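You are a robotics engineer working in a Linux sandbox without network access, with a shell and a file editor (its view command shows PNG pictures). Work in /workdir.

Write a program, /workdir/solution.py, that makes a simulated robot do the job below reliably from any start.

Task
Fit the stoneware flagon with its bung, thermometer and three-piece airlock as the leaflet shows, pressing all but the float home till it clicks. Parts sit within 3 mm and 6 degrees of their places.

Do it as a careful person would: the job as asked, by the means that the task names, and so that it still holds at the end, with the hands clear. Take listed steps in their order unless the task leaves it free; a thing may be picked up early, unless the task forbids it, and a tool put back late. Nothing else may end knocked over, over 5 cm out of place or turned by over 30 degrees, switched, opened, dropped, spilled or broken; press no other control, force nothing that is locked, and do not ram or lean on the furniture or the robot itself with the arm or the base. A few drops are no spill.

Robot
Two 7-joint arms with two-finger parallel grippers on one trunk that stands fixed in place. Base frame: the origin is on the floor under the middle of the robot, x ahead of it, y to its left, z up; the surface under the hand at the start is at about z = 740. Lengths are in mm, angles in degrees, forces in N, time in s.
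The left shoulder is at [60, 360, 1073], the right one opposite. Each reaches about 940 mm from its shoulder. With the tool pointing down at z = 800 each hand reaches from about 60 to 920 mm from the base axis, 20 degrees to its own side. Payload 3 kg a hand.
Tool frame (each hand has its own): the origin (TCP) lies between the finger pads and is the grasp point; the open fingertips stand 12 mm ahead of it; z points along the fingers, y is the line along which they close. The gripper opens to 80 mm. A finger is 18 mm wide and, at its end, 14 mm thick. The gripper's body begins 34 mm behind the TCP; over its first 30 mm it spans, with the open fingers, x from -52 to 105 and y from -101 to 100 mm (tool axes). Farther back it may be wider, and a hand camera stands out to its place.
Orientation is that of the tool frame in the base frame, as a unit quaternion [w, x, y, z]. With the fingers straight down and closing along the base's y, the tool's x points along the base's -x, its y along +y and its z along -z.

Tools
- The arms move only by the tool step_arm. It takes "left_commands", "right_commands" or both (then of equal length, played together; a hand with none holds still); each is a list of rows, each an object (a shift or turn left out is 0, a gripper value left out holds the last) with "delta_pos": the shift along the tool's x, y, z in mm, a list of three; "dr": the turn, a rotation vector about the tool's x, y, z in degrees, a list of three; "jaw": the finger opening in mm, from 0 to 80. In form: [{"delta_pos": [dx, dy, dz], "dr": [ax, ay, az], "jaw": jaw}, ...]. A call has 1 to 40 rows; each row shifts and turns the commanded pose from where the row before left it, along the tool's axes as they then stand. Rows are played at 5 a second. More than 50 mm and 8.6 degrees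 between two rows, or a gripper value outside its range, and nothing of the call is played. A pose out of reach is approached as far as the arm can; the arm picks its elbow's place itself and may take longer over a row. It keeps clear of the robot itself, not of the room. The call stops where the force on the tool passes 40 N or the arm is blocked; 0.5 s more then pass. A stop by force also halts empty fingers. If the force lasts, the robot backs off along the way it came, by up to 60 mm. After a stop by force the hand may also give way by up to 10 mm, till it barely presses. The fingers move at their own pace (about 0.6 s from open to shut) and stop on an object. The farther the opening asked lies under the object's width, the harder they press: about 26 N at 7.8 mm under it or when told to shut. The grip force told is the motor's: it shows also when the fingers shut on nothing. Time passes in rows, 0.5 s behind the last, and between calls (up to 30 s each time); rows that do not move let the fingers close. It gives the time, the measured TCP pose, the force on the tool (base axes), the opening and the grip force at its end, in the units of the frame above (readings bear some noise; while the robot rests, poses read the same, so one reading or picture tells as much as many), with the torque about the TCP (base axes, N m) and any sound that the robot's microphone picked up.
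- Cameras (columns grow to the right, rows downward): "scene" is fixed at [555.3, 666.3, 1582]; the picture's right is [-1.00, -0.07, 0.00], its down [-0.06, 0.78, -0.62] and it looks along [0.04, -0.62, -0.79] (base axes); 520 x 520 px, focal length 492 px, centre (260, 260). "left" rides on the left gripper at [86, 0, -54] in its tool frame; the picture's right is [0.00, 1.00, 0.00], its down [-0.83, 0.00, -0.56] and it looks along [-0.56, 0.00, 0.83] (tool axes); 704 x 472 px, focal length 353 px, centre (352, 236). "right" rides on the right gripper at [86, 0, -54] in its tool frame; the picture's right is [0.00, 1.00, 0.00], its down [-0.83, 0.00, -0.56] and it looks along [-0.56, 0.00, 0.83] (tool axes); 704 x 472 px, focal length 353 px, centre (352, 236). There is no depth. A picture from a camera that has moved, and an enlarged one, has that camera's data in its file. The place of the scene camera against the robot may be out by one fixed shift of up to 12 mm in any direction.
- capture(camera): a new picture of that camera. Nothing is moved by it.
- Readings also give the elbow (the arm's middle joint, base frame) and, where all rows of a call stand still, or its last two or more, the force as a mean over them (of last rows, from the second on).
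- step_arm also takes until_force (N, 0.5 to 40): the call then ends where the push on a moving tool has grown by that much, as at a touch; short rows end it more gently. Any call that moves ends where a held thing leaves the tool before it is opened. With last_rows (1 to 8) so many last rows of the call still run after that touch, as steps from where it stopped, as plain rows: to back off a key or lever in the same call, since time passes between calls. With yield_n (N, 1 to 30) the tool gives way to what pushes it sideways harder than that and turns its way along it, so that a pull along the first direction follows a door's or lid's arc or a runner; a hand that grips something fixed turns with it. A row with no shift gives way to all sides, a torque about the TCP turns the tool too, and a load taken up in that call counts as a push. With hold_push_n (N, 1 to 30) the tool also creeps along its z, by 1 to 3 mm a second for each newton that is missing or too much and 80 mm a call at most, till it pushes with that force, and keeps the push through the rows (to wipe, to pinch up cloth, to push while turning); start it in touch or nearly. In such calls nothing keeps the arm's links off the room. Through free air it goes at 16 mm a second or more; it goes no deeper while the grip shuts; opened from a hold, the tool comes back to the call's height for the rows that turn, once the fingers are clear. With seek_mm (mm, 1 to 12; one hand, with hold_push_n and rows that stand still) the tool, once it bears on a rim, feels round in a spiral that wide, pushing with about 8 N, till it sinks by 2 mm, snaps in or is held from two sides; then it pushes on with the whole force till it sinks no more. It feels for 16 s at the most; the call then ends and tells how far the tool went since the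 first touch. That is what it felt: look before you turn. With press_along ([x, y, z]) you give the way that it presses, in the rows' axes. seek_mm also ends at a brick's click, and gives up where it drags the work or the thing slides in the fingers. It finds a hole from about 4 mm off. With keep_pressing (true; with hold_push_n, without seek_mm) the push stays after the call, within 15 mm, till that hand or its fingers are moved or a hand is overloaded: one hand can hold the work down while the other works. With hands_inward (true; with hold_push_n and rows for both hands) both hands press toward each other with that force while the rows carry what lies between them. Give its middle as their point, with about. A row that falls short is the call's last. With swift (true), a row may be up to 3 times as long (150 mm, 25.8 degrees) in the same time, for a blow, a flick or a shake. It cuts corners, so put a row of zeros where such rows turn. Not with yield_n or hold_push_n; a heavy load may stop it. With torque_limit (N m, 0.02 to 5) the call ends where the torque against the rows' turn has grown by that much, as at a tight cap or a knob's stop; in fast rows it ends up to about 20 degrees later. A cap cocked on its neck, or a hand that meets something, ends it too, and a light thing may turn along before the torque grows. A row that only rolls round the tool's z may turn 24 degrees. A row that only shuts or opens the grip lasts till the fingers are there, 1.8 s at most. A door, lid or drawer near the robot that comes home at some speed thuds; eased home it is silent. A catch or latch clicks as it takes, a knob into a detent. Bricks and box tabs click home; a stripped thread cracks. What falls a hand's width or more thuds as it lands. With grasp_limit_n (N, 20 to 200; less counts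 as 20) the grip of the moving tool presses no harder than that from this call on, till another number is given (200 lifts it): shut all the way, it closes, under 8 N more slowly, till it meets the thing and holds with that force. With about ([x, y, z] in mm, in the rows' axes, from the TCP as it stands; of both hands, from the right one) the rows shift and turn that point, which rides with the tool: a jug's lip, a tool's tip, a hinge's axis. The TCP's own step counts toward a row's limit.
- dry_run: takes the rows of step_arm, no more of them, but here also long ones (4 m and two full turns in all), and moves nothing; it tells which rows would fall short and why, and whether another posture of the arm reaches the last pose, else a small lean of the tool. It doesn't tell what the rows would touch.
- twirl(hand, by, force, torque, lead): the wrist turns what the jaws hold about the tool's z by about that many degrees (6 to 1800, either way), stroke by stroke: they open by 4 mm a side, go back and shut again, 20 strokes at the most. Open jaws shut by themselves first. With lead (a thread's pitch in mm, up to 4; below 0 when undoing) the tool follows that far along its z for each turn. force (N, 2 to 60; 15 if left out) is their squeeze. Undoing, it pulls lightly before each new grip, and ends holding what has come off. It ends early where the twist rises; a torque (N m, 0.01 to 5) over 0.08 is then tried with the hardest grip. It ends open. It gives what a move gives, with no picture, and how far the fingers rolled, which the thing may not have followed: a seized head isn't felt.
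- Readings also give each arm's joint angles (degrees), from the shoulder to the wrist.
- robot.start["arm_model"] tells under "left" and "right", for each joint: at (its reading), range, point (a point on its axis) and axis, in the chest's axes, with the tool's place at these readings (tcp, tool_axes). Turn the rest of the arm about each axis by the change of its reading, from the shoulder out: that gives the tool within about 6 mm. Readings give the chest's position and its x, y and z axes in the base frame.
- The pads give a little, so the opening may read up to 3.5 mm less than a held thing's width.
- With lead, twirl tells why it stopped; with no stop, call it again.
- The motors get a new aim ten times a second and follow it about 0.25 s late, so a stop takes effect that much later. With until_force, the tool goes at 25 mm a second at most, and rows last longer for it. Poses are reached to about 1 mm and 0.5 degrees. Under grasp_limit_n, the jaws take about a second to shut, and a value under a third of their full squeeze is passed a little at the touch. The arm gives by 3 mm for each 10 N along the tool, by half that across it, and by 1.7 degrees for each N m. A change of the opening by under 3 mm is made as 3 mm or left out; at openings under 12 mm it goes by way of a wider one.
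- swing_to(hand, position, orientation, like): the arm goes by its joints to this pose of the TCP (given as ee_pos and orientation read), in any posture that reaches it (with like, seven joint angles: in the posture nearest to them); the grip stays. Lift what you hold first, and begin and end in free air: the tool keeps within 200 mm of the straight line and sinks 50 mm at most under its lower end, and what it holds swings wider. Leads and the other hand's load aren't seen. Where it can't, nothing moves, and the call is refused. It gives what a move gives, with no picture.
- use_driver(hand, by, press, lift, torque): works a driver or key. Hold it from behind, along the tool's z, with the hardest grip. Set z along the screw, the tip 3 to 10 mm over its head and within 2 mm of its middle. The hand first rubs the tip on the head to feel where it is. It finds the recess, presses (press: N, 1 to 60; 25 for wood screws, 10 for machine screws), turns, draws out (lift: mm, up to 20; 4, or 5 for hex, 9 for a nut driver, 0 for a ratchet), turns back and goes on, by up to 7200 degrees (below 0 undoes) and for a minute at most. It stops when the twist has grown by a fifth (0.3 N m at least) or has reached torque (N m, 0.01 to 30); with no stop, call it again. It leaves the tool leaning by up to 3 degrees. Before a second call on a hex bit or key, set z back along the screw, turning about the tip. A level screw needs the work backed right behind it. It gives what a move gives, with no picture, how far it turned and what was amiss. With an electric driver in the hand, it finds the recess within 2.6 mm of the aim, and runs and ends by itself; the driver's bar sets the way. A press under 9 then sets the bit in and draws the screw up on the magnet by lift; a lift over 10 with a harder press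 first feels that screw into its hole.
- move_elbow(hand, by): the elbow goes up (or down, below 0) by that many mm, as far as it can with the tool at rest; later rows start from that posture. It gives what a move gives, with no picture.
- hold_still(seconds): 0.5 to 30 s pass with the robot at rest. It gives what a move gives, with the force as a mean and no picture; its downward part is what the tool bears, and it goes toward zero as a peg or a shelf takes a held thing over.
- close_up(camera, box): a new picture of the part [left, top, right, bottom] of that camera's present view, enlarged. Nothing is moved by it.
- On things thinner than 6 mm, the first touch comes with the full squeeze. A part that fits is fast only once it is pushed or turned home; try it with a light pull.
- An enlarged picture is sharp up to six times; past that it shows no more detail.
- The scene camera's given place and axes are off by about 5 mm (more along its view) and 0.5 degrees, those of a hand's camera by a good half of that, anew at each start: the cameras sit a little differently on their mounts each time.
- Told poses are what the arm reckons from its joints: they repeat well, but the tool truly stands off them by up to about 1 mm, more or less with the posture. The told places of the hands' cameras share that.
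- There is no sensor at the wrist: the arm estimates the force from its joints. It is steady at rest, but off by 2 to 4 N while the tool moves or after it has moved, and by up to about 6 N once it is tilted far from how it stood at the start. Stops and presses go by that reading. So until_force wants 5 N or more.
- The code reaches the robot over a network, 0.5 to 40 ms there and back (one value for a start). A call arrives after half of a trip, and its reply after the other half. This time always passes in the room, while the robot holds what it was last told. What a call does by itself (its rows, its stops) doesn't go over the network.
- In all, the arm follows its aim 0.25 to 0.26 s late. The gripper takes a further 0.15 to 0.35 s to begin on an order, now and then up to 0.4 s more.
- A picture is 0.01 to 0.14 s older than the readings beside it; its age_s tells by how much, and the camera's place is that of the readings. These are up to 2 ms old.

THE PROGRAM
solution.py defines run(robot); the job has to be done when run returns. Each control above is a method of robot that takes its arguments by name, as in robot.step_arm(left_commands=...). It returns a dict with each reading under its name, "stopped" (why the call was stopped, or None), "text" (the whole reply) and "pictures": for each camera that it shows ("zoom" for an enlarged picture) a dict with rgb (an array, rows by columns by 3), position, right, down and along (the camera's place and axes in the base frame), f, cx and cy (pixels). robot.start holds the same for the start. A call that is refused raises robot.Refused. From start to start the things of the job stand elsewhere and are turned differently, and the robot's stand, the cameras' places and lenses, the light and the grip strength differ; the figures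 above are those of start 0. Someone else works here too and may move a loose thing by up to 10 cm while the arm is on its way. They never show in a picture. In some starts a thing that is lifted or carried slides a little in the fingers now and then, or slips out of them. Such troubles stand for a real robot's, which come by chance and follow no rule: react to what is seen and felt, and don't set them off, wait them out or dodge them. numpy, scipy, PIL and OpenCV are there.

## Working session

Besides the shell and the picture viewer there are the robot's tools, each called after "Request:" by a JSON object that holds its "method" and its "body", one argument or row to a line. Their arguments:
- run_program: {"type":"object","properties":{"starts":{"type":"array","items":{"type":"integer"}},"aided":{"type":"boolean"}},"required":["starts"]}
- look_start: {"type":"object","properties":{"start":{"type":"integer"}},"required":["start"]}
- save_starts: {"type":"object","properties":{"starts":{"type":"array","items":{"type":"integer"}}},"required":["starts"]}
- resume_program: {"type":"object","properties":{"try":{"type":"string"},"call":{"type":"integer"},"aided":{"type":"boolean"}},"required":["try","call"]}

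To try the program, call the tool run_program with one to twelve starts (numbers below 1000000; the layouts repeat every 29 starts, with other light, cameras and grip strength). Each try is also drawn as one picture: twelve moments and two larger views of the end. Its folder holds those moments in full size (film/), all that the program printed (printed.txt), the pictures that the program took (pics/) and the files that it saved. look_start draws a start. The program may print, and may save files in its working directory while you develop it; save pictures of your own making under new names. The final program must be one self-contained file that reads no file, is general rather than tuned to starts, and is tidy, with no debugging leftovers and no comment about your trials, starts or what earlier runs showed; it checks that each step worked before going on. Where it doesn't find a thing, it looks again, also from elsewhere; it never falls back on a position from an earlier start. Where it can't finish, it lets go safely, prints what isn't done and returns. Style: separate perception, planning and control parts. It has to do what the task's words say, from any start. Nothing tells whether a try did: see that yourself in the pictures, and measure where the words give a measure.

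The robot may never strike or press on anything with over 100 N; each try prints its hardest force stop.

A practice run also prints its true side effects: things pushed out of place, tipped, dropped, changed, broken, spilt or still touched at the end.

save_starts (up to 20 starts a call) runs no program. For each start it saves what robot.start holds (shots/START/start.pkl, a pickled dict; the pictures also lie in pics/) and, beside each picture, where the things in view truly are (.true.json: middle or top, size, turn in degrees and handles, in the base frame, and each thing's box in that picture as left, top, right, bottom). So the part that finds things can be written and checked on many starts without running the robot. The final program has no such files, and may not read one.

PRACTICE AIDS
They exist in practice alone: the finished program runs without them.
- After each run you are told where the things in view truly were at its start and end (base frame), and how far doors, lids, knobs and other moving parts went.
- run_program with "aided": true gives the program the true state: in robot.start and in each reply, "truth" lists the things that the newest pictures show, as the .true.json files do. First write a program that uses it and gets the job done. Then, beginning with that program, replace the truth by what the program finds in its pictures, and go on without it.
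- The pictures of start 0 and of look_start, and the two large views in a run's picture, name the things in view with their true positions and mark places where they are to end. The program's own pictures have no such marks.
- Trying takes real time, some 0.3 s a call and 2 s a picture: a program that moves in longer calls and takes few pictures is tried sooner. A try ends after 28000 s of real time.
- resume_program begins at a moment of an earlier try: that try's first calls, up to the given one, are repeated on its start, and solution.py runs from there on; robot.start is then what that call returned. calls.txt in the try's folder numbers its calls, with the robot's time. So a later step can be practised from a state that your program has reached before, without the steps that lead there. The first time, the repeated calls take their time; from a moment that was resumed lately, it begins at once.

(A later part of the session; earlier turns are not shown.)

View /workdir/v/scenes0.png

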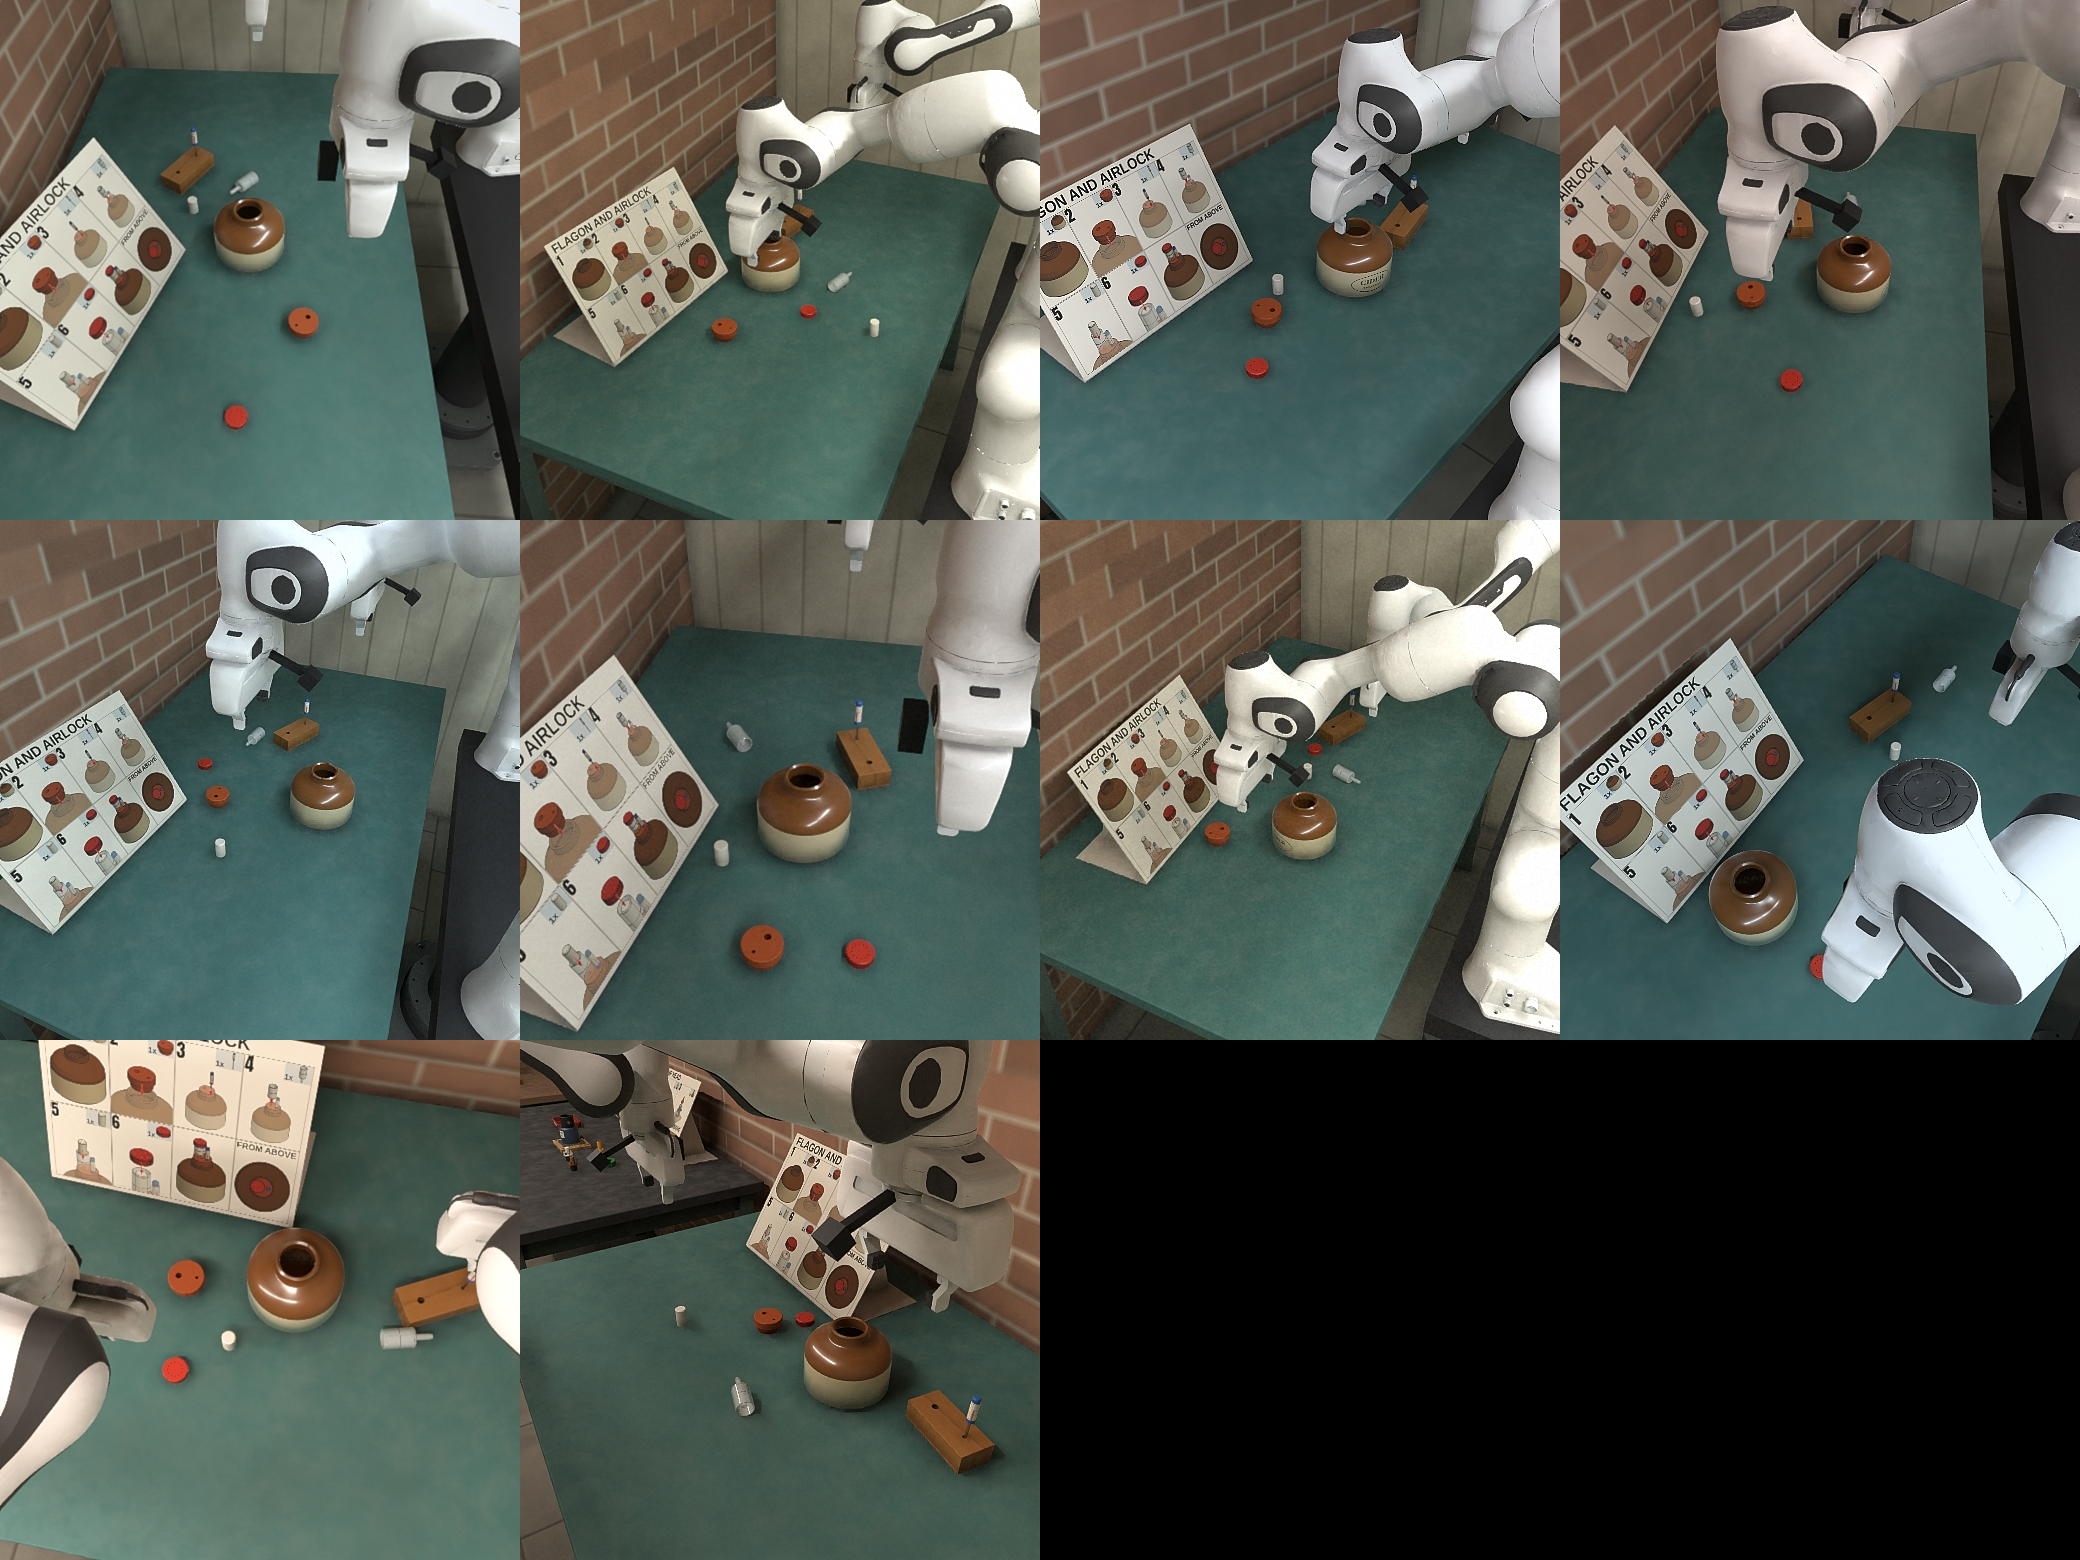

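```bash
cd /workdir; cat > lib0.py <<'EOF'
import numpy as np, cv2, pickle
from scipy.spatial.transform import Rotation as Rot
def q2R(q): return Rot.from_quat([q[1],q[2],q[3],q[0]]).as_matrix()
def R2q(R):
    q=Rot.from_matrix(R).as_quat(); return [float(q[3]),float(q[0]),float(q[1]),float(q[2])]
def rz(a): return Rot.from_euler('z',a,degrees=True).as_matrix()
def ry(a): return Rot.from_euler('y',a,degrees=True).as_matrix()
def rx(a): return Rot.from_euler('x',a,degrees=True).as_matrix()
DOWN=np.diag([-1.,1,-1])
class Bot:
    def __init__(s,robot):
        s.r=robot; s.last=robot.start; s.truth={}; s.upd(robot.start)
    def upd(s,rep):
        if 'left_ee_pos' in rep: s.last=rep
        t=rep.get('truth')
        if t:
            if isinstance(t,dict): t=t.get('things',t)
            for x in t: s.truth[x['name']]=x
        return rep
    def pose(s,h): return np.array(s.last[h+'_ee_pos'],float),q2R(s.last[h+'_orientation'])
    def rows(s,h,p,R,jaw=None,step=40,astep=8):
        p0,R0=s.pose(h)
        if R is None: R=R0
        rv=Rot.from_matrix(R0.T@R).as_rotvec(degrees=True)
        n=int(max(1,np.ceil(np.linalg.norm(p-p0)/step),np.ceil(np.linalg.norm(rv)/astep)))
        out=[];Rc=R0
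        for i in range(n):
            d=Rc.T@(p-p0)/n
            row={'delta_pos':d.tolist(),'dr':(rv/n).tolist()}
            if jaw is not None: row['jaw']=jaw
            out.append(row); Rc=Rc@Rot.from_rotvec(rv/n,degrees=True).as_matrix()
        return out
    def move(s,h,p,R=None,jaw=None,step=40,astep=8,**kw):
        p=np.array(p,float)
        rows=s.rows(h,p,R,jaw,step,astep)
        for i in range(0,len(rows),40):
            rep=s.upd(s.r.step_arm(**{h+'_commands':rows[i:i+40]},**kw))
            if rep['stopped']: break
        pp,RR=s.pose(h)
        print('move',h,p.round(1),'err',(pp-p).round(1),'ang',0 if R is None else np.linalg.norm(Rot.from_matrix(RR.T@R).as_rotvec(degrees=True)).round(2),'F',rep[h+'_contact_force'],'w',rep[h+'_grip_width'],'stop',rep['stopped'],'t',rep['clock'])
        return rep
    def jaw(s,h,w,**kw):
        rep=s.upd(s.r.step_arm(**{h+'_commands':[{'jaw':w}]},**kw))
        print('jaw',h,w,rep[h+'_grip_width'],rep[h+'_grip_force'],rep[h+'_contact_force'],rep['stopped'])
        return rep
    def cap(s,c): return s.upd(s.r.capture(camera=c))['pictures'][c]
    def zoom(s,c,box): return s.upd(s.r.close_up(camera=c,box=[float(b) for b in box]))['pictures']['zoom']
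def proj(c,P):
    d=np.array(P,float)-np.array(c['position']); z=d@np.array(c['along'])
    return np.stack([c['cx']+c['f']*(d@np.array(c['right']))/z,c['cy']+c['f']*(d@np.array(c['down']))/z],-1)
CAMP=np.array([86.,0,-54]); CAMA=np.array([-0.5626,0,0.8268])
def look_pose(target,R,dist):
    return np.array(target,float)-R@(CAMP+CAMA*dist)
EOF
cat > ex1.py <<'EOF'
def run(robot):
    b=Bot(robot)
    print(robot.start.get('truth'))
    R=ry(-20)@DOWN
    rep=b.move('left',look_pose([930,230,873],R,400),R)
    print(rep['text']); print(rep.keys(), rep['pictures'].keys())
    c=b.cap('left')
    print(b.truth.keys())
    for box in [(100,50,352,236),(352,50,604,236),(100,236,352,422),(352,236,604,422)]:
        z=b.zoom('left',box); print({k:(v.shape if k=='rgb' else v) for k,v in z.items()})
    b.move('left',[450,350,1100],DOWN)
    for n,h in [('airlock cup','right'),('thermometer','right'),('airlock float','right'),('stoneware flagon','right')]:
        t=np.array(b.truth[n]['centre'])
        R=DOWN
        b.move(h,look_pose(t,R,260),R)
        c=b.cap(h); u,v=proj(c,t)
        w=110 if 'flag' in n else 60
        b.zoom(h,[u-w,v-w,u+w,v+w])
    b.move('right',[500,-350,1100],DOWN)
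    for n,h in [('two-hole bung','left'),('airlock cap','left')]:
        t=np.array(b.truth[n]['centre'])
        R=ry(-20)@DOWN
        b.move(h,look_pose(t,R,230),R)
        c=b.cap(h); u,v=proj(c,t)
        b.zoom(h,[u-60,v-60,u+60,v+60])
EOF
cat lib0.py ex1.py > solution.py
```

```text
(no output)
```

Request:
{"method": "run_program", "body": {
  "starts": [0],
  "aided": true
}}

```text
start 0: the program ran to its end; ended at 19 s after 26 calls; force stops 0; side effects: none; picture: runs/002_start0/film.png
truly, at the start (base frame, mm): stoneware flagon middle [636.0, -10.0, 799.0], turned -31.0 degrees; airlock float middle [776.0, -110.0, 759.0], turned -88.0 degrees; two-hole bung middle [518.0, 187.0, 755.0], turned 42.0 degrees; thermometer middle [788.0, -262.0, 800.0], turned -120.0 degrees; airlock cup middle [668.0, -186.0, 756.0], turned 139.0 degrees; airlock cap middle [629.0, 372.0, 747.0], turned 54.0 degrees; oak block middle [806.0, -230.0, 758.0], turned -120.0 degrees
truly, at the end (base frame, mm): stoneware flagon middle [636.0, -10.0, 799.0], turned -31.0 degrees; airlock float middle [776.0, -110.0, 759.0], turned -88.0 degrees; two-hole bung middle [518.0, 187.0, 755.0], turned 42.0 degrees; thermometer middle [788.0, -262.0, 800.0], turned -120.0 degrees; airlock cup middle [668.0, -186.0, 756.0], turned 139.0 degrees; airlock cap middle [629.0, 372.0, 747.0], turned 54.0 degrees; leaflet middle [930.0, 182.0, 873.0], turned -107.0 degrees
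: [[1.0, 0.0, 0.0], [0.0, 1.0, 0.0], [0.0, 0.0, 1.0]]
dict_keys(['stopped', 'text', 'clock', 'left_ee_pos', 'left_orientation', 'left_contact_force', 'left_moment', 'left_grip_width', 'left_grip_force', 'left_joint angles', 'left_elbow', 'right_ee_pos', 'right_orientation', 'right_contact_force', 'right_moment', 'right_grip_width', 'right_grip_force', 'right_joint angles', 'right_elbow', "left joints allow a turn about the tool's z of", 'chest position', 'chest axes', 'truth', 'pictures']) dict_keys([])
dict_keys(['stoneware flagon', 'airlock float', 'two-hole bung', 'thermometer', 'airlock cup', 'airlock cap', 'oak block', 'leaflet'])
{'position': array([ 604.2,  230. , 1107.1]), 'right': array([-0.0015,  1.    ,  0.0031]), 'down': array([ 0.5875, -0.0017,  0.8092]), 'along': array([ 0.8092,  0.0031, -0.5875]), 'f': 895.9, 'cx': 671.7, 'cy': 472.0, 'age_s': 0.046, 'rgb': (472, 704, 3)}
{'position': array([ 604.2,  230. , 1107.1]), 'right': array([-0.0015,  1.    ,  0.0031]), 'down': array([ 0.5875, -0.0017,  0.8092]), 'along': array([ 0.8092,  0.0031, -0.5875]), 'f': 895.9, 'cx': 32.3, 'cy': 472.0, 'age_s': 0.033, 'rgb': (472, 704, 3)}
{'position': array([ 604.2,  230. , 1107.1]), 'right': array([-0.0015,  1.    ,  0.0031]), 'down': array([ 0.5875, -0.0017,  0.8092]), 'along': array([ 0.8092,  0.0031, -0.5875]), 'f': 895.9, 'cx': 671.7, 'cy': 0.0, 'age_s': 0.043, 'rgb': (472, 704, 3)}
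{'position': array([ 604.2,  229.9, 1107.2]), 'right': array([-0.0015,  1.    ,  0.0032]), 'down': array([ 0.5875, -0.0017,  0.8092]), 'along': array([ 0.8092,  0.0031, -0.5875]), 'f': 895.9, 'cx': 32.3, 'cy': 0.0, 'age_s': 0.029, 'rgb': (472, 704, 3)}
move left [ 450.  350. 1100.] err [ 0.6  0.4 -1.2] ang 0.16 F [-2.0, 1.6, 0.8] w 80.1 stop None t 5.5
move right [ 607.7 -186.   917. ] err [-0.7  0.3 -0.9] ang 0.11 F [-0.4, -0.7, 1.9] w 80.1 stop None t 7.2
move right [ 727.7 -262.   961. ] err [ 0.6 -0.8  0.9] ang 0.28 F [-0.5, 1.9, -1.0] w 80.1 stop None t 8.5
move right [ 715.7 -110.   920. ] err [ 0.9  0.7 -0.5] ang 0.5 F [-0.2, -0.7, -1.4] w 80.1 stop None t 9.8
move right [575.7 -10.  960. ] err [-0.4 -1.1  0.6] ang 0.28 F [0.7, -0.3, -0.4] w 80.1 stop None t 11.4
move right [ 500. -350. 1100.] err [ 0.8 -0.6 -0.5] ang 0.38 F [-0.7, 0.0, 1.4] w 80.1 stop None t 13.9
move left [430.6 187.  868.1] err [-1.5 -0.6  1.1] ang 0.18 F [-1.3, 2.8, 2.0] w 80.1 stop None t 16.4
move left [541.6 372.  860.1] err [ 0.8 -0.5 -1.1] ang 0.27 F [0.4, 0.5, -0.4] w 80.1 stop None t 18.9
```

```bash
cd /workdir; ls runs/002_start0 runs/002_start0/pics; cat runs/002_start0/printed.txt | head -40; cat runs/002_start0/calls.txt | cut -c1-200
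```

```text
runs/002_start0:
calls.txt
film
film.png
pics
printed.txt
solution.py

runs/002_start0/pics:
000_left.json
000_left.png
000_right.json
000_right.png
000_scene.json
000_scene.png
002_left.json
002_left.png
003_zoom.json
003_zoom.png
004_zoom.json
004_zoom.png
005_zoom.json
005_zoom.png
006_zoom.json
006_zoom.png
010_right.json
010_right.png
011_zoom.json
011_zoom.png
013_right.json
013_right.png
014_zoom.json
014_zoom.png
016_right.json
016_right.png
017_zoom.json
017_zoom.png
020_right.json
020_right.png
021_zoom.json
021_zoom.png
024_left.json
024_left.png
025_zoom.json
025_zoom.png
028_left.json
028_left.png
029_zoom.json
029_zoom.png
[{'name': 'stoneware flagon', 'centre': [636.0, -10.0, 799.0], 'size': [148.0, 148.0, 118.0], 'yaw': -31.0, 'tilt': 0, 'foot_top_z': [740.0, 858.0]}, {'name': 'airlock float', 'centre': [776.0, -110.0, 759.0], 'size': [21.0, 21.0, 38.0], 'yaw': -88.0, 'tilt': 0, 'foot_top_z': [740.0, 778.0]}, {'name': 'two-hole bung', 'centre': [518.0, 187.0, 755.0], 'size': [57.0, 57.0, 30.0], 'yaw': 42.0, 'tilt': 0, 'foot_top_z': [740.0, 770.0]}, {'name': 'thermometer', 'centre': [788.0, -262.0, 800.0], 'size': [12.0, 12.0, 113.0], 'yaw': -120.0, 'tilt': 2, 'foot_top_z': [744.0, 857.0]}, {'name': 'airlock cup', 'centre': [668.0, -186.0, 756.0], 'size': [32.0, 32.0, 78.0], 'yaw': 139.0, 'tilt': 90, 'foot_top_z': [737.0, 776.0]}, {'name': 'airlock cap', 'centre': [629.0, 372.0, 747.0], 'size': [38.0, 38.0, 13.0], 'yaw': 54.0, 'tilt': 0, 'foot_top_z': [740.0, 753.0]}, {'name': 'oak block', 'centre': [806.0, -230.0, 758.0], 'size': [130.0, 60.0, 36.0], 'yaw': -120.0, 'tilt': 0, 'foot_top_z': [740.0, 776.0]}]
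move left [ 704.7  230.  1085.5] err [0.2 0.2 0.2] ang 0.22 F [-0.9, 2.0, 1.7] w 80.1 stop None t 2.5
clock: 2.5
left_ee_pos: [704.9, 230.2, 1085.7]
left_orientation: [0.172, 0.0, 0.985, 0.001]
left_contact_force: [-0.9, 2.0, 1.7]
left_moment: [-0.25, -0.09, 0.19]
left_grip_width: 80.1
left_grip_force: 0.2
left_joint angles: [7.1, 9.3, 5.2, 110.6, -7.6, 41.0, 16.9]
left_elbow: [190.1, 335.9, 1372.1]
right_ee_pos: [628.3, -254.9, 1119.5]
right_orientation: [0.0, 0.0, 1.0, 0.0]
right_contact_force: [0.6, -2.1, -1.5]
right_moment: [0.25, 0.08, -0.07]
right_grip_width: 80.1
right_grip_force: 0.0
right_joint angles: [5.9, 3.4, 4.7, 107.0, -0.3, 69.5, 10.7]
right_elbow: [159.9, -343.1, 1383.0]
left joints allow a turn about the tool's z of: [230.0, -100.0]
chest position: [-0.1, -0.1, 1073.0]
chest axes: [[1.0, 0.0, 0.0], [0.0, 1.0, 0.0], [0.0, 0.0, 1.0]]
dict_keys(['stopped', 'text', 'clock', 'left_ee_pos', 'left_orientation', 'left_contact_force', 'left_moment', 'left_grip_width', 'left_grip_force', 'left_joint angles', 'left_elbow', 'right_ee_pos', 'right_orientation', 'right_contact_force', 'right_moment', 'right_grip_width', 'right_grip_force', 'right_joint angles', 'right_elbow', "left joints allow a turn about the tool's z of", 'chest position', 'chest axes', 'truth', 'pictures']) dict_keys([])
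dict_keys(['stoneware flagon', 'airlock float', 'two-hole bung', 'thermometer', 'airlock cup', 'airlock cap', 'oak block', 'leaflet'])
{'position': array([ 604.2,  230. , 1107.1]), 'right': array([-0.0015,  1.    ,  0.0031]), 'down': array([ 0.5875, -0.0017,  0.8092]), 'along': array([ 0.8092,  0.0031, -0.5875]), 'f': 895.9, 'cx': 671.7, 'cy': 472.0, 'age_s': 0.046, 'rgb': (472, 704, 3)}
{'position': array([ 604.2,  230. , 1107.1]), 'right': array([-0.0015,  1.    ,  0.0031]), 'down': array([ 0.5875, -0.0017,  0.8092]), 'along': array([ 0.8092,  0.0031, -0.5875]), 'f': 895.9, 'cx': 32.3, 'cy': 472.0, 'age_s': 0.033, 'rgb': (472, 704, 3)}
{'position': array([ 604.2,  230. , 1107.1]), 'right': array([-0.0015,  1.    ,  0.0031]), 'down': array([ 0.5875, -0.0017,  0.8092]), 'along': array([ 0.8092,  0.0031, -0.5875]), 'f': 895.9, 'cx': 671.7, 'cy': 0.0, 'age_s': 0.043, 'rgb': (472, 704, 3)}
{'position': array([ 604.2,  229.9, 1107.2]), 'right': array([-0.0015,  1.    ,  0.0032]), 'down': array([ 0.5875, -0.0017,  0.8092]), 'along': array([ 0.8092,  0.0031, -0.5875]), 'f': 895.9, 'cx': 32.3, 'cy': 0.0, 'age_s': 0.029, 'rgb': (472, 704, 3)}
move left [ 450.  350. 1100.] err [ 0.6  0.4 -1.2] ang 0.16 F [-2.0, 1.6, 0.8] w 80.1 stop None t 5.5
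move right [ 607.7 -186.   917. ] err [-0.7  0.3 -0.9] ang 0.11 F [-0.4, -0.7, 1.9] w 80.1 stop None t 7.2
move right [ 727.7 -262.   961. ] err [ 0.6 -0.8  0.9] ang 0.28 F [-0.5, 1.9, -1.0] w 80.1 stop None t 8.5
move right [ 715.7 -110.   920. ] err [ 0.9  0.7 -0.5] ang 0.5 F [-0.2, -0.7, -1.4] w 80.1 stop None t 9.8
move right [575.7 -10.  960. ] err [-0.4 -1.1  0.6] ang 0.28 F [0.7, -0.3, -0.4] w 80.1 stop None t 11.4
move right [ 500. -350. 1100.] err [ 0.8 -0.6 -0.5] ang 0.38 F [-0.7, 0.0, 1.4] w 80.1 stop None t 13.9
move left [430.6 187.  868.1] err [-1.5 -0.6  1.1] ang 0.18 F [-1.3, 2.8, 2.0] w 80.1 stop None t 16.4
move left [541.6 372.  860.1] err [ 0.8 -0.5 -1.1] ang 0.27 F [0.4, 0.5, -0.4] w 80.1 stop None t 18.9
1 2.5 s step_arm
2 2.5 s capture
3 2.5 s close_up
4 2.5 s close_up
5 2.6 s close_up
6 2.6 s close_up
7 5.5 s step_arm
8 7.2 s step_arm
9 7.2 s capture
10 7.2 s close_up
11 8.5 s step_arm
12 8.5 s capture
13 8.5 s close_up
14 9.8 s step_arm
15 9.8 s capture
16 9.9 s close_up
17 11.4 s step_arm
18 11.4 s capture
19 11.4 s close_up
20 13.9 s step_arm
21 16.4 s step_arm
22 16.4 s capture
23 16.4 s close_up
24 18.9 s step_arm
25 18.9 s capture
26 18.9 s close_up
```

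```bash
cd /workdir; cat > mont.py <<'EOF'
import sys,cv2,numpy as np
def mont(files,out,cols=2,scale=1.0,rot=False,label=True):
    ims=[]
    for f in files:
        im=cv2.imread(f) if isinstance(f,str) else f
        if rot: im=im[::-1,::-1].copy()
        if scale!=1: im=cv2.resize(im,None,fx=scale,fy=scale,interpolation=cv2.INTER_AREA if scale<1 else cv2.INTER_CUBIC)
        if label and isinstance(f,str): cv2.putText(im,'/'.join([f.split('/')[1][-12:],f.split('/')[-1][:-4]]) if f.count('/')>1 else f,(3,14),0,0.45,(0,255,255),1)
        ims.append(im)
    H=max(i.shape[0] for i in ims);W=max(i.shape[1] for i in ims)
    rows=(len(ims)+cols-1)//cols
    o=np.zeros((rows*H,cols*W,3),np.uint8)
    for k,i in enumerate(ims): o[k//cols*H:k//cols*H+i.shape[0],k%cols*W:k%cols*W+i.shape[1]]=i
    cv2.imwrite(out,o)
if __name__=='__main__':
    mont(sys.argv[4:],sys.argv[1],int(sys.argv[2]),float(sys.argv[3]))
EOF
python3 -c "
from mont import *
d='runs/002_start0/pics/'
mont([d+f'00{i}_zoom.png' for i in (6,5,4,3)],'v/leaf.png',2,1.3,rot=True,label=False)
mont([d+f'0{i}_zoom.png' for i in (11,14,17,21,25,29)],'v/parts.png',3,1)
"
```

```text
(no output)
```

View /workdir/v/leaf.png

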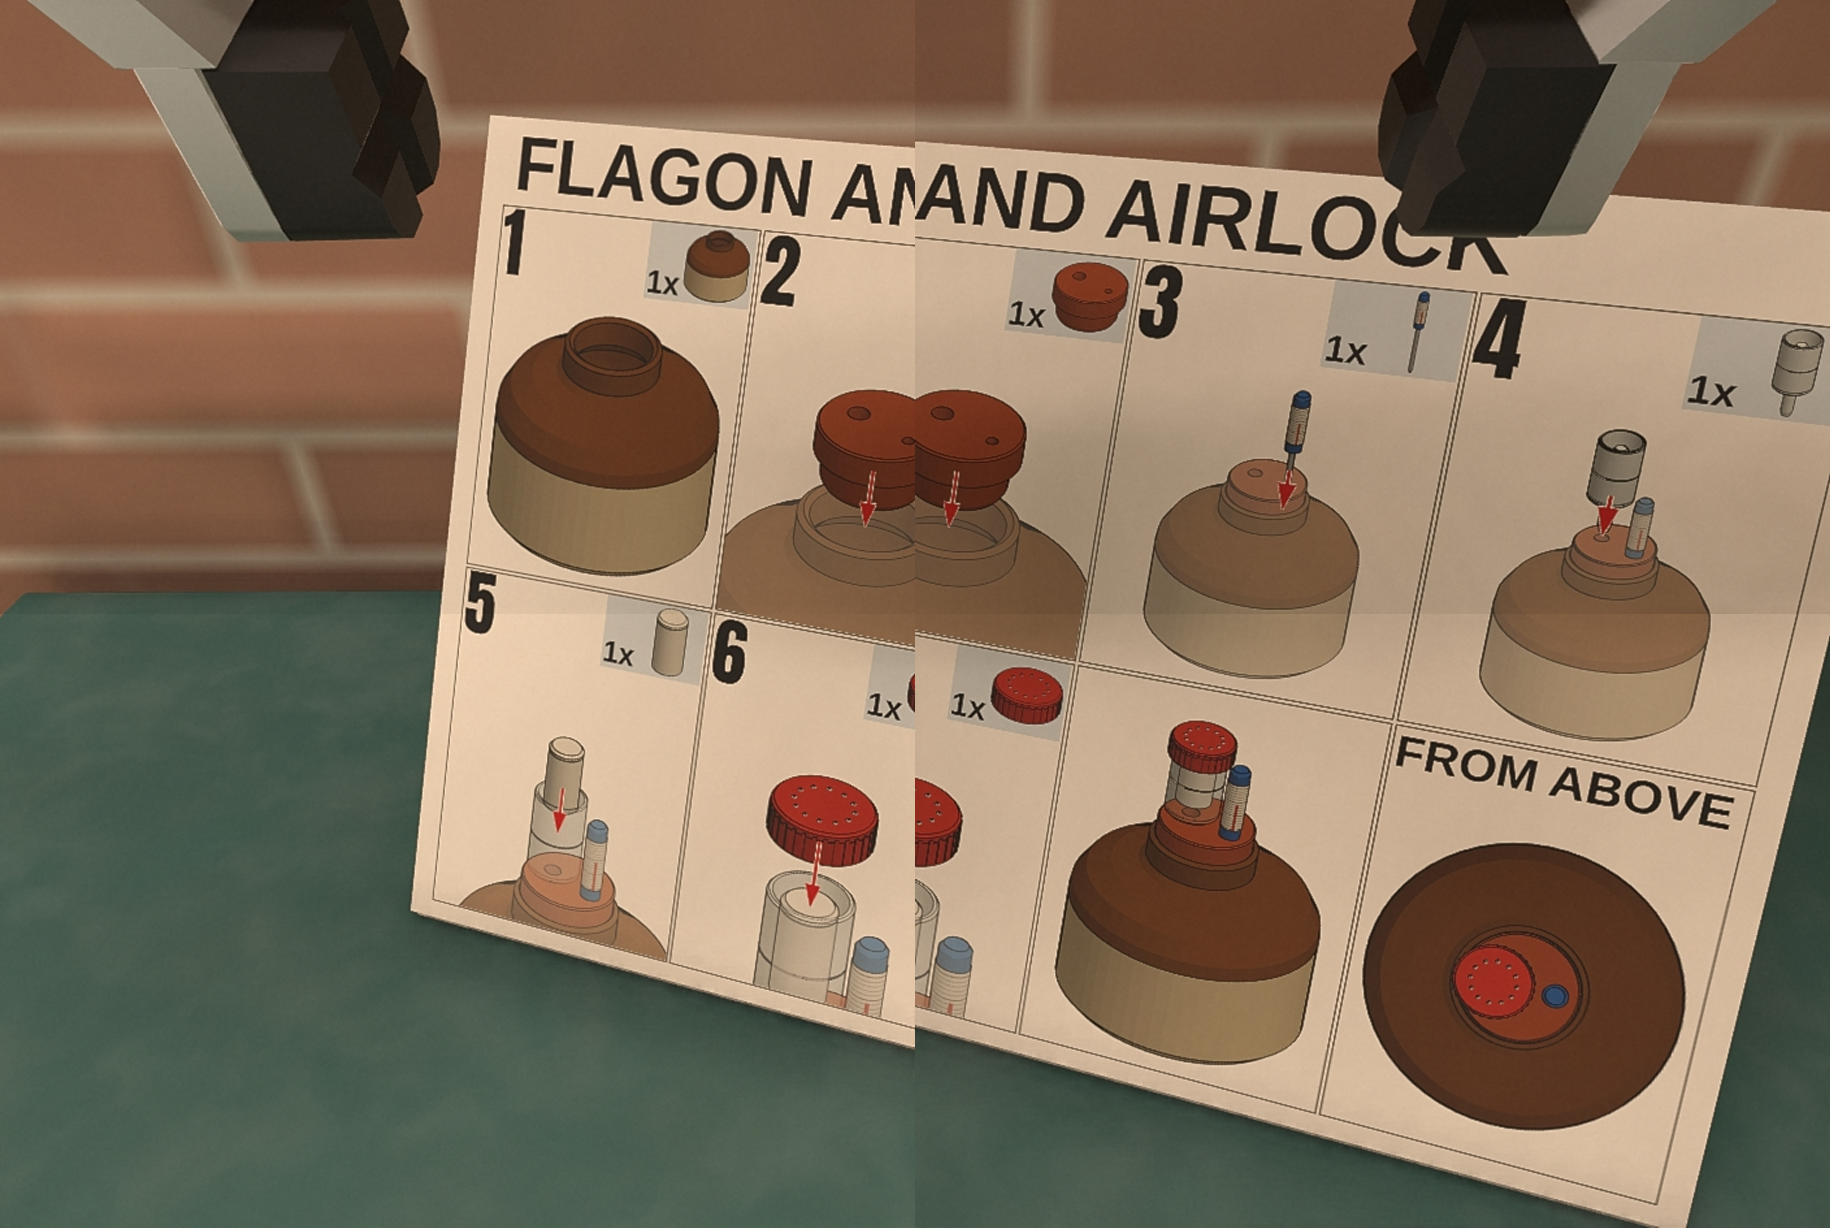

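View /workdir/v/parts.png

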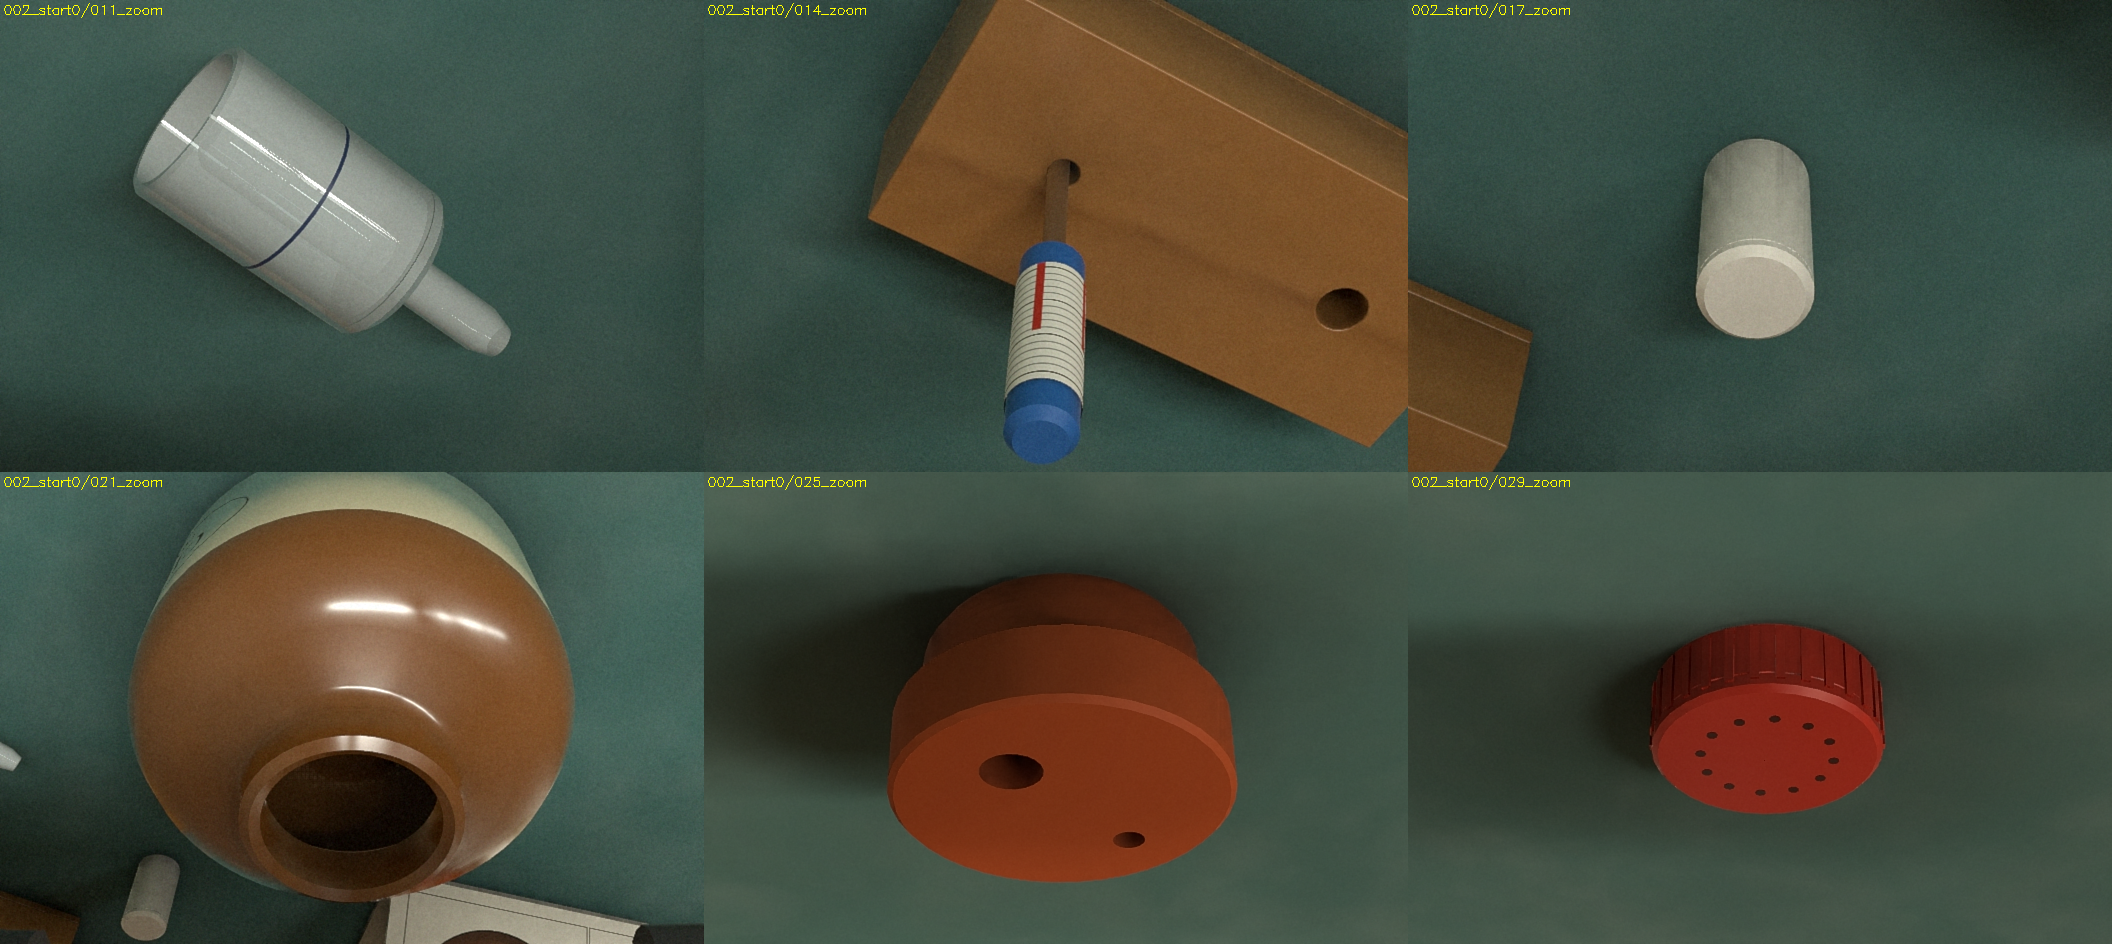

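```bash
cd /workdir; cat > ex2.py <<'EOF'
def frame(z,x):
    z=np.array(z,float);z/=np.linalg.norm(z);x=np.array(x,float);x-=z*(x@z);x/=np.linalg.norm(x)
    return np.stack([x,np.cross(z,x),z],1)
def run(robot):
    b=Bot(robot)
    b.move('right',[520,-80,1000],DOWN)
    # left camera looks at the right hand's pads
    for az,el,d in [(-90,0,260),(-60,0,230),(-30,0,230)]:
        a=rz(az)@ry(el)@np.array([1,0,0.])
        z=rz(az)@ry(el-34)@np.array([1,0,0.])
        z=rz(az)@ry(el+34)@np.array([1,0,0.])
        R=frame(z,[0,0,-1])
        p=look_pose([520,-80,1000],R,d+60)
        print(robot.dry_run(left_commands=b.rows('left',p,R,step=4000,astep=360))['text'])
        b.move('left',p,R)
        c=b.cap('left');u,v=proj(c,[520,-80,1000]); b.zoom('left',[u-80,v-54,u+80,v+54])
    b.jaw('right',20)
    c=b.cap('right'); b.zoom('right',[352-120,300,352+120,460])
    b.jaw('right',0)
    c=b.cap('right'); b.zoom('right',[352-120,300,352+120,460])
    c=b.cap('left');u,v=proj(c,[520,-80,1000]); b.zoom('left',[u-60,v-40,u+60,v+40])
    b.move('right',[520,-80,1000],rz(-30)@DOWN)
    c=b.cap('left');u,v=proj(c,[520,-80,1000]); b.zoom('left',[u-60,v-40,u+60,v+40])
EOF
cat lib0.py ex2.py > solution.py
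```

```text
(no output)
```

Request:
{"method": "run_program", "body": {
  "starts": [0],
  "aided": true
}}

```text
start 0: the program ran to its end; ended at 12 s after 24 calls; force stops 0; side effects: none; picture: runs/003_start0/film.png
truly, at the start (base frame, mm): stoneware flagon middle [636.0, -10.0, 799.0], turned -31.0 degrees; airlock float middle [776.0, -110.0, 759.0], turned -88.0 degrees; two-hole bung middle [518.0, 187.0, 755.0], turned 42.0 degrees; thermometer middle [788.0, -262.0, 800.0], turned -120.0 degrees; airlock cup middle [668.0, -186.0, 756.0], turned 139.0 degrees; airlock cap middle [629.0, 372.0, 747.0], turned 54.0 degrees; oak block middle [806.0, -230.0, 758.0], turned -120.0 degrees
truly, at the end (base frame, mm): stoneware flagon middle [636.0, -10.0, 799.0], turned -31.0 degrees; airlock float middle [776.0, -110.0, 759.0], turned -88.0 degrees; two-hole bung middle [518.0, 187.0, 755.0], turned 42.0 degrees; thermometer middle [788.0, -262.0, 800.0], turned -120.0 degrees; airlock cup middle [668.0, -186.0, 756.0], turned 139.0 degrees; airlock cap middle [629.0, 372.0, 747.0], turned 54.0 degrees; oak block middle [806.0, -230.0, 758.0], turned -120.0 degrees
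move right [ 520.  -80. 1000.] err [0.  0.1 0. ] ang 0.11 F [1.1, -2.9, -0.5] w 80.1 stop None t 1.9
every row is in reach
move left [ 520.   147.2 1039.8] err [ 0.4 -0.5  0.3] ang 0.18 F [-3.4, 3.4, 0.0] w 80.1 stop None t 5.2
every row is in reach
move left [ 421.4   90.7 1039.9] err [-0.7  0.7 -0.3] ang 0.19 F [-2.6, 4.8, -0.5] w 80.1 stop None t 6.7
every row is in reach
move left [ 349.3   18.6 1039.9] err [ 0.6 -0.2  0.7] ang 0.23 F [-0.6, 3.7, 2.2] w 80.1 stop None t 8.4
jaw right 20 19.6 0.0 [0.2, -0.1, -0.3] None
jaw right 0 0.0 20.3 [0.2, 0.0, -0.3] None
move right [ 520.  -80. 1000.] err [ 0.1 -0.2  0. ] ang 0.2 F [1.2, -2.4, -0.8] w 0.0 stop None t 12.2
```

```bash
cd /workdir; ls runs/003_start0/pics/*zoom.png; python3 mont.py v/a.png 3 0.95 runs/003_start0/pics/*zoom.png runs/003_start0/pics/01[0-9]_left.png
```

```text
runs/003_start0/pics/006_zoom.png
runs/003_start0/pics/010_zoom.png
runs/003_start0/pics/014_zoom.png
runs/003_start0/pics/017_zoom.png
runs/003_start0/pics/021_zoom.png
runs/003_start0/pics/023_zoom.png
runs/003_start0/pics/026_zoom.png
```

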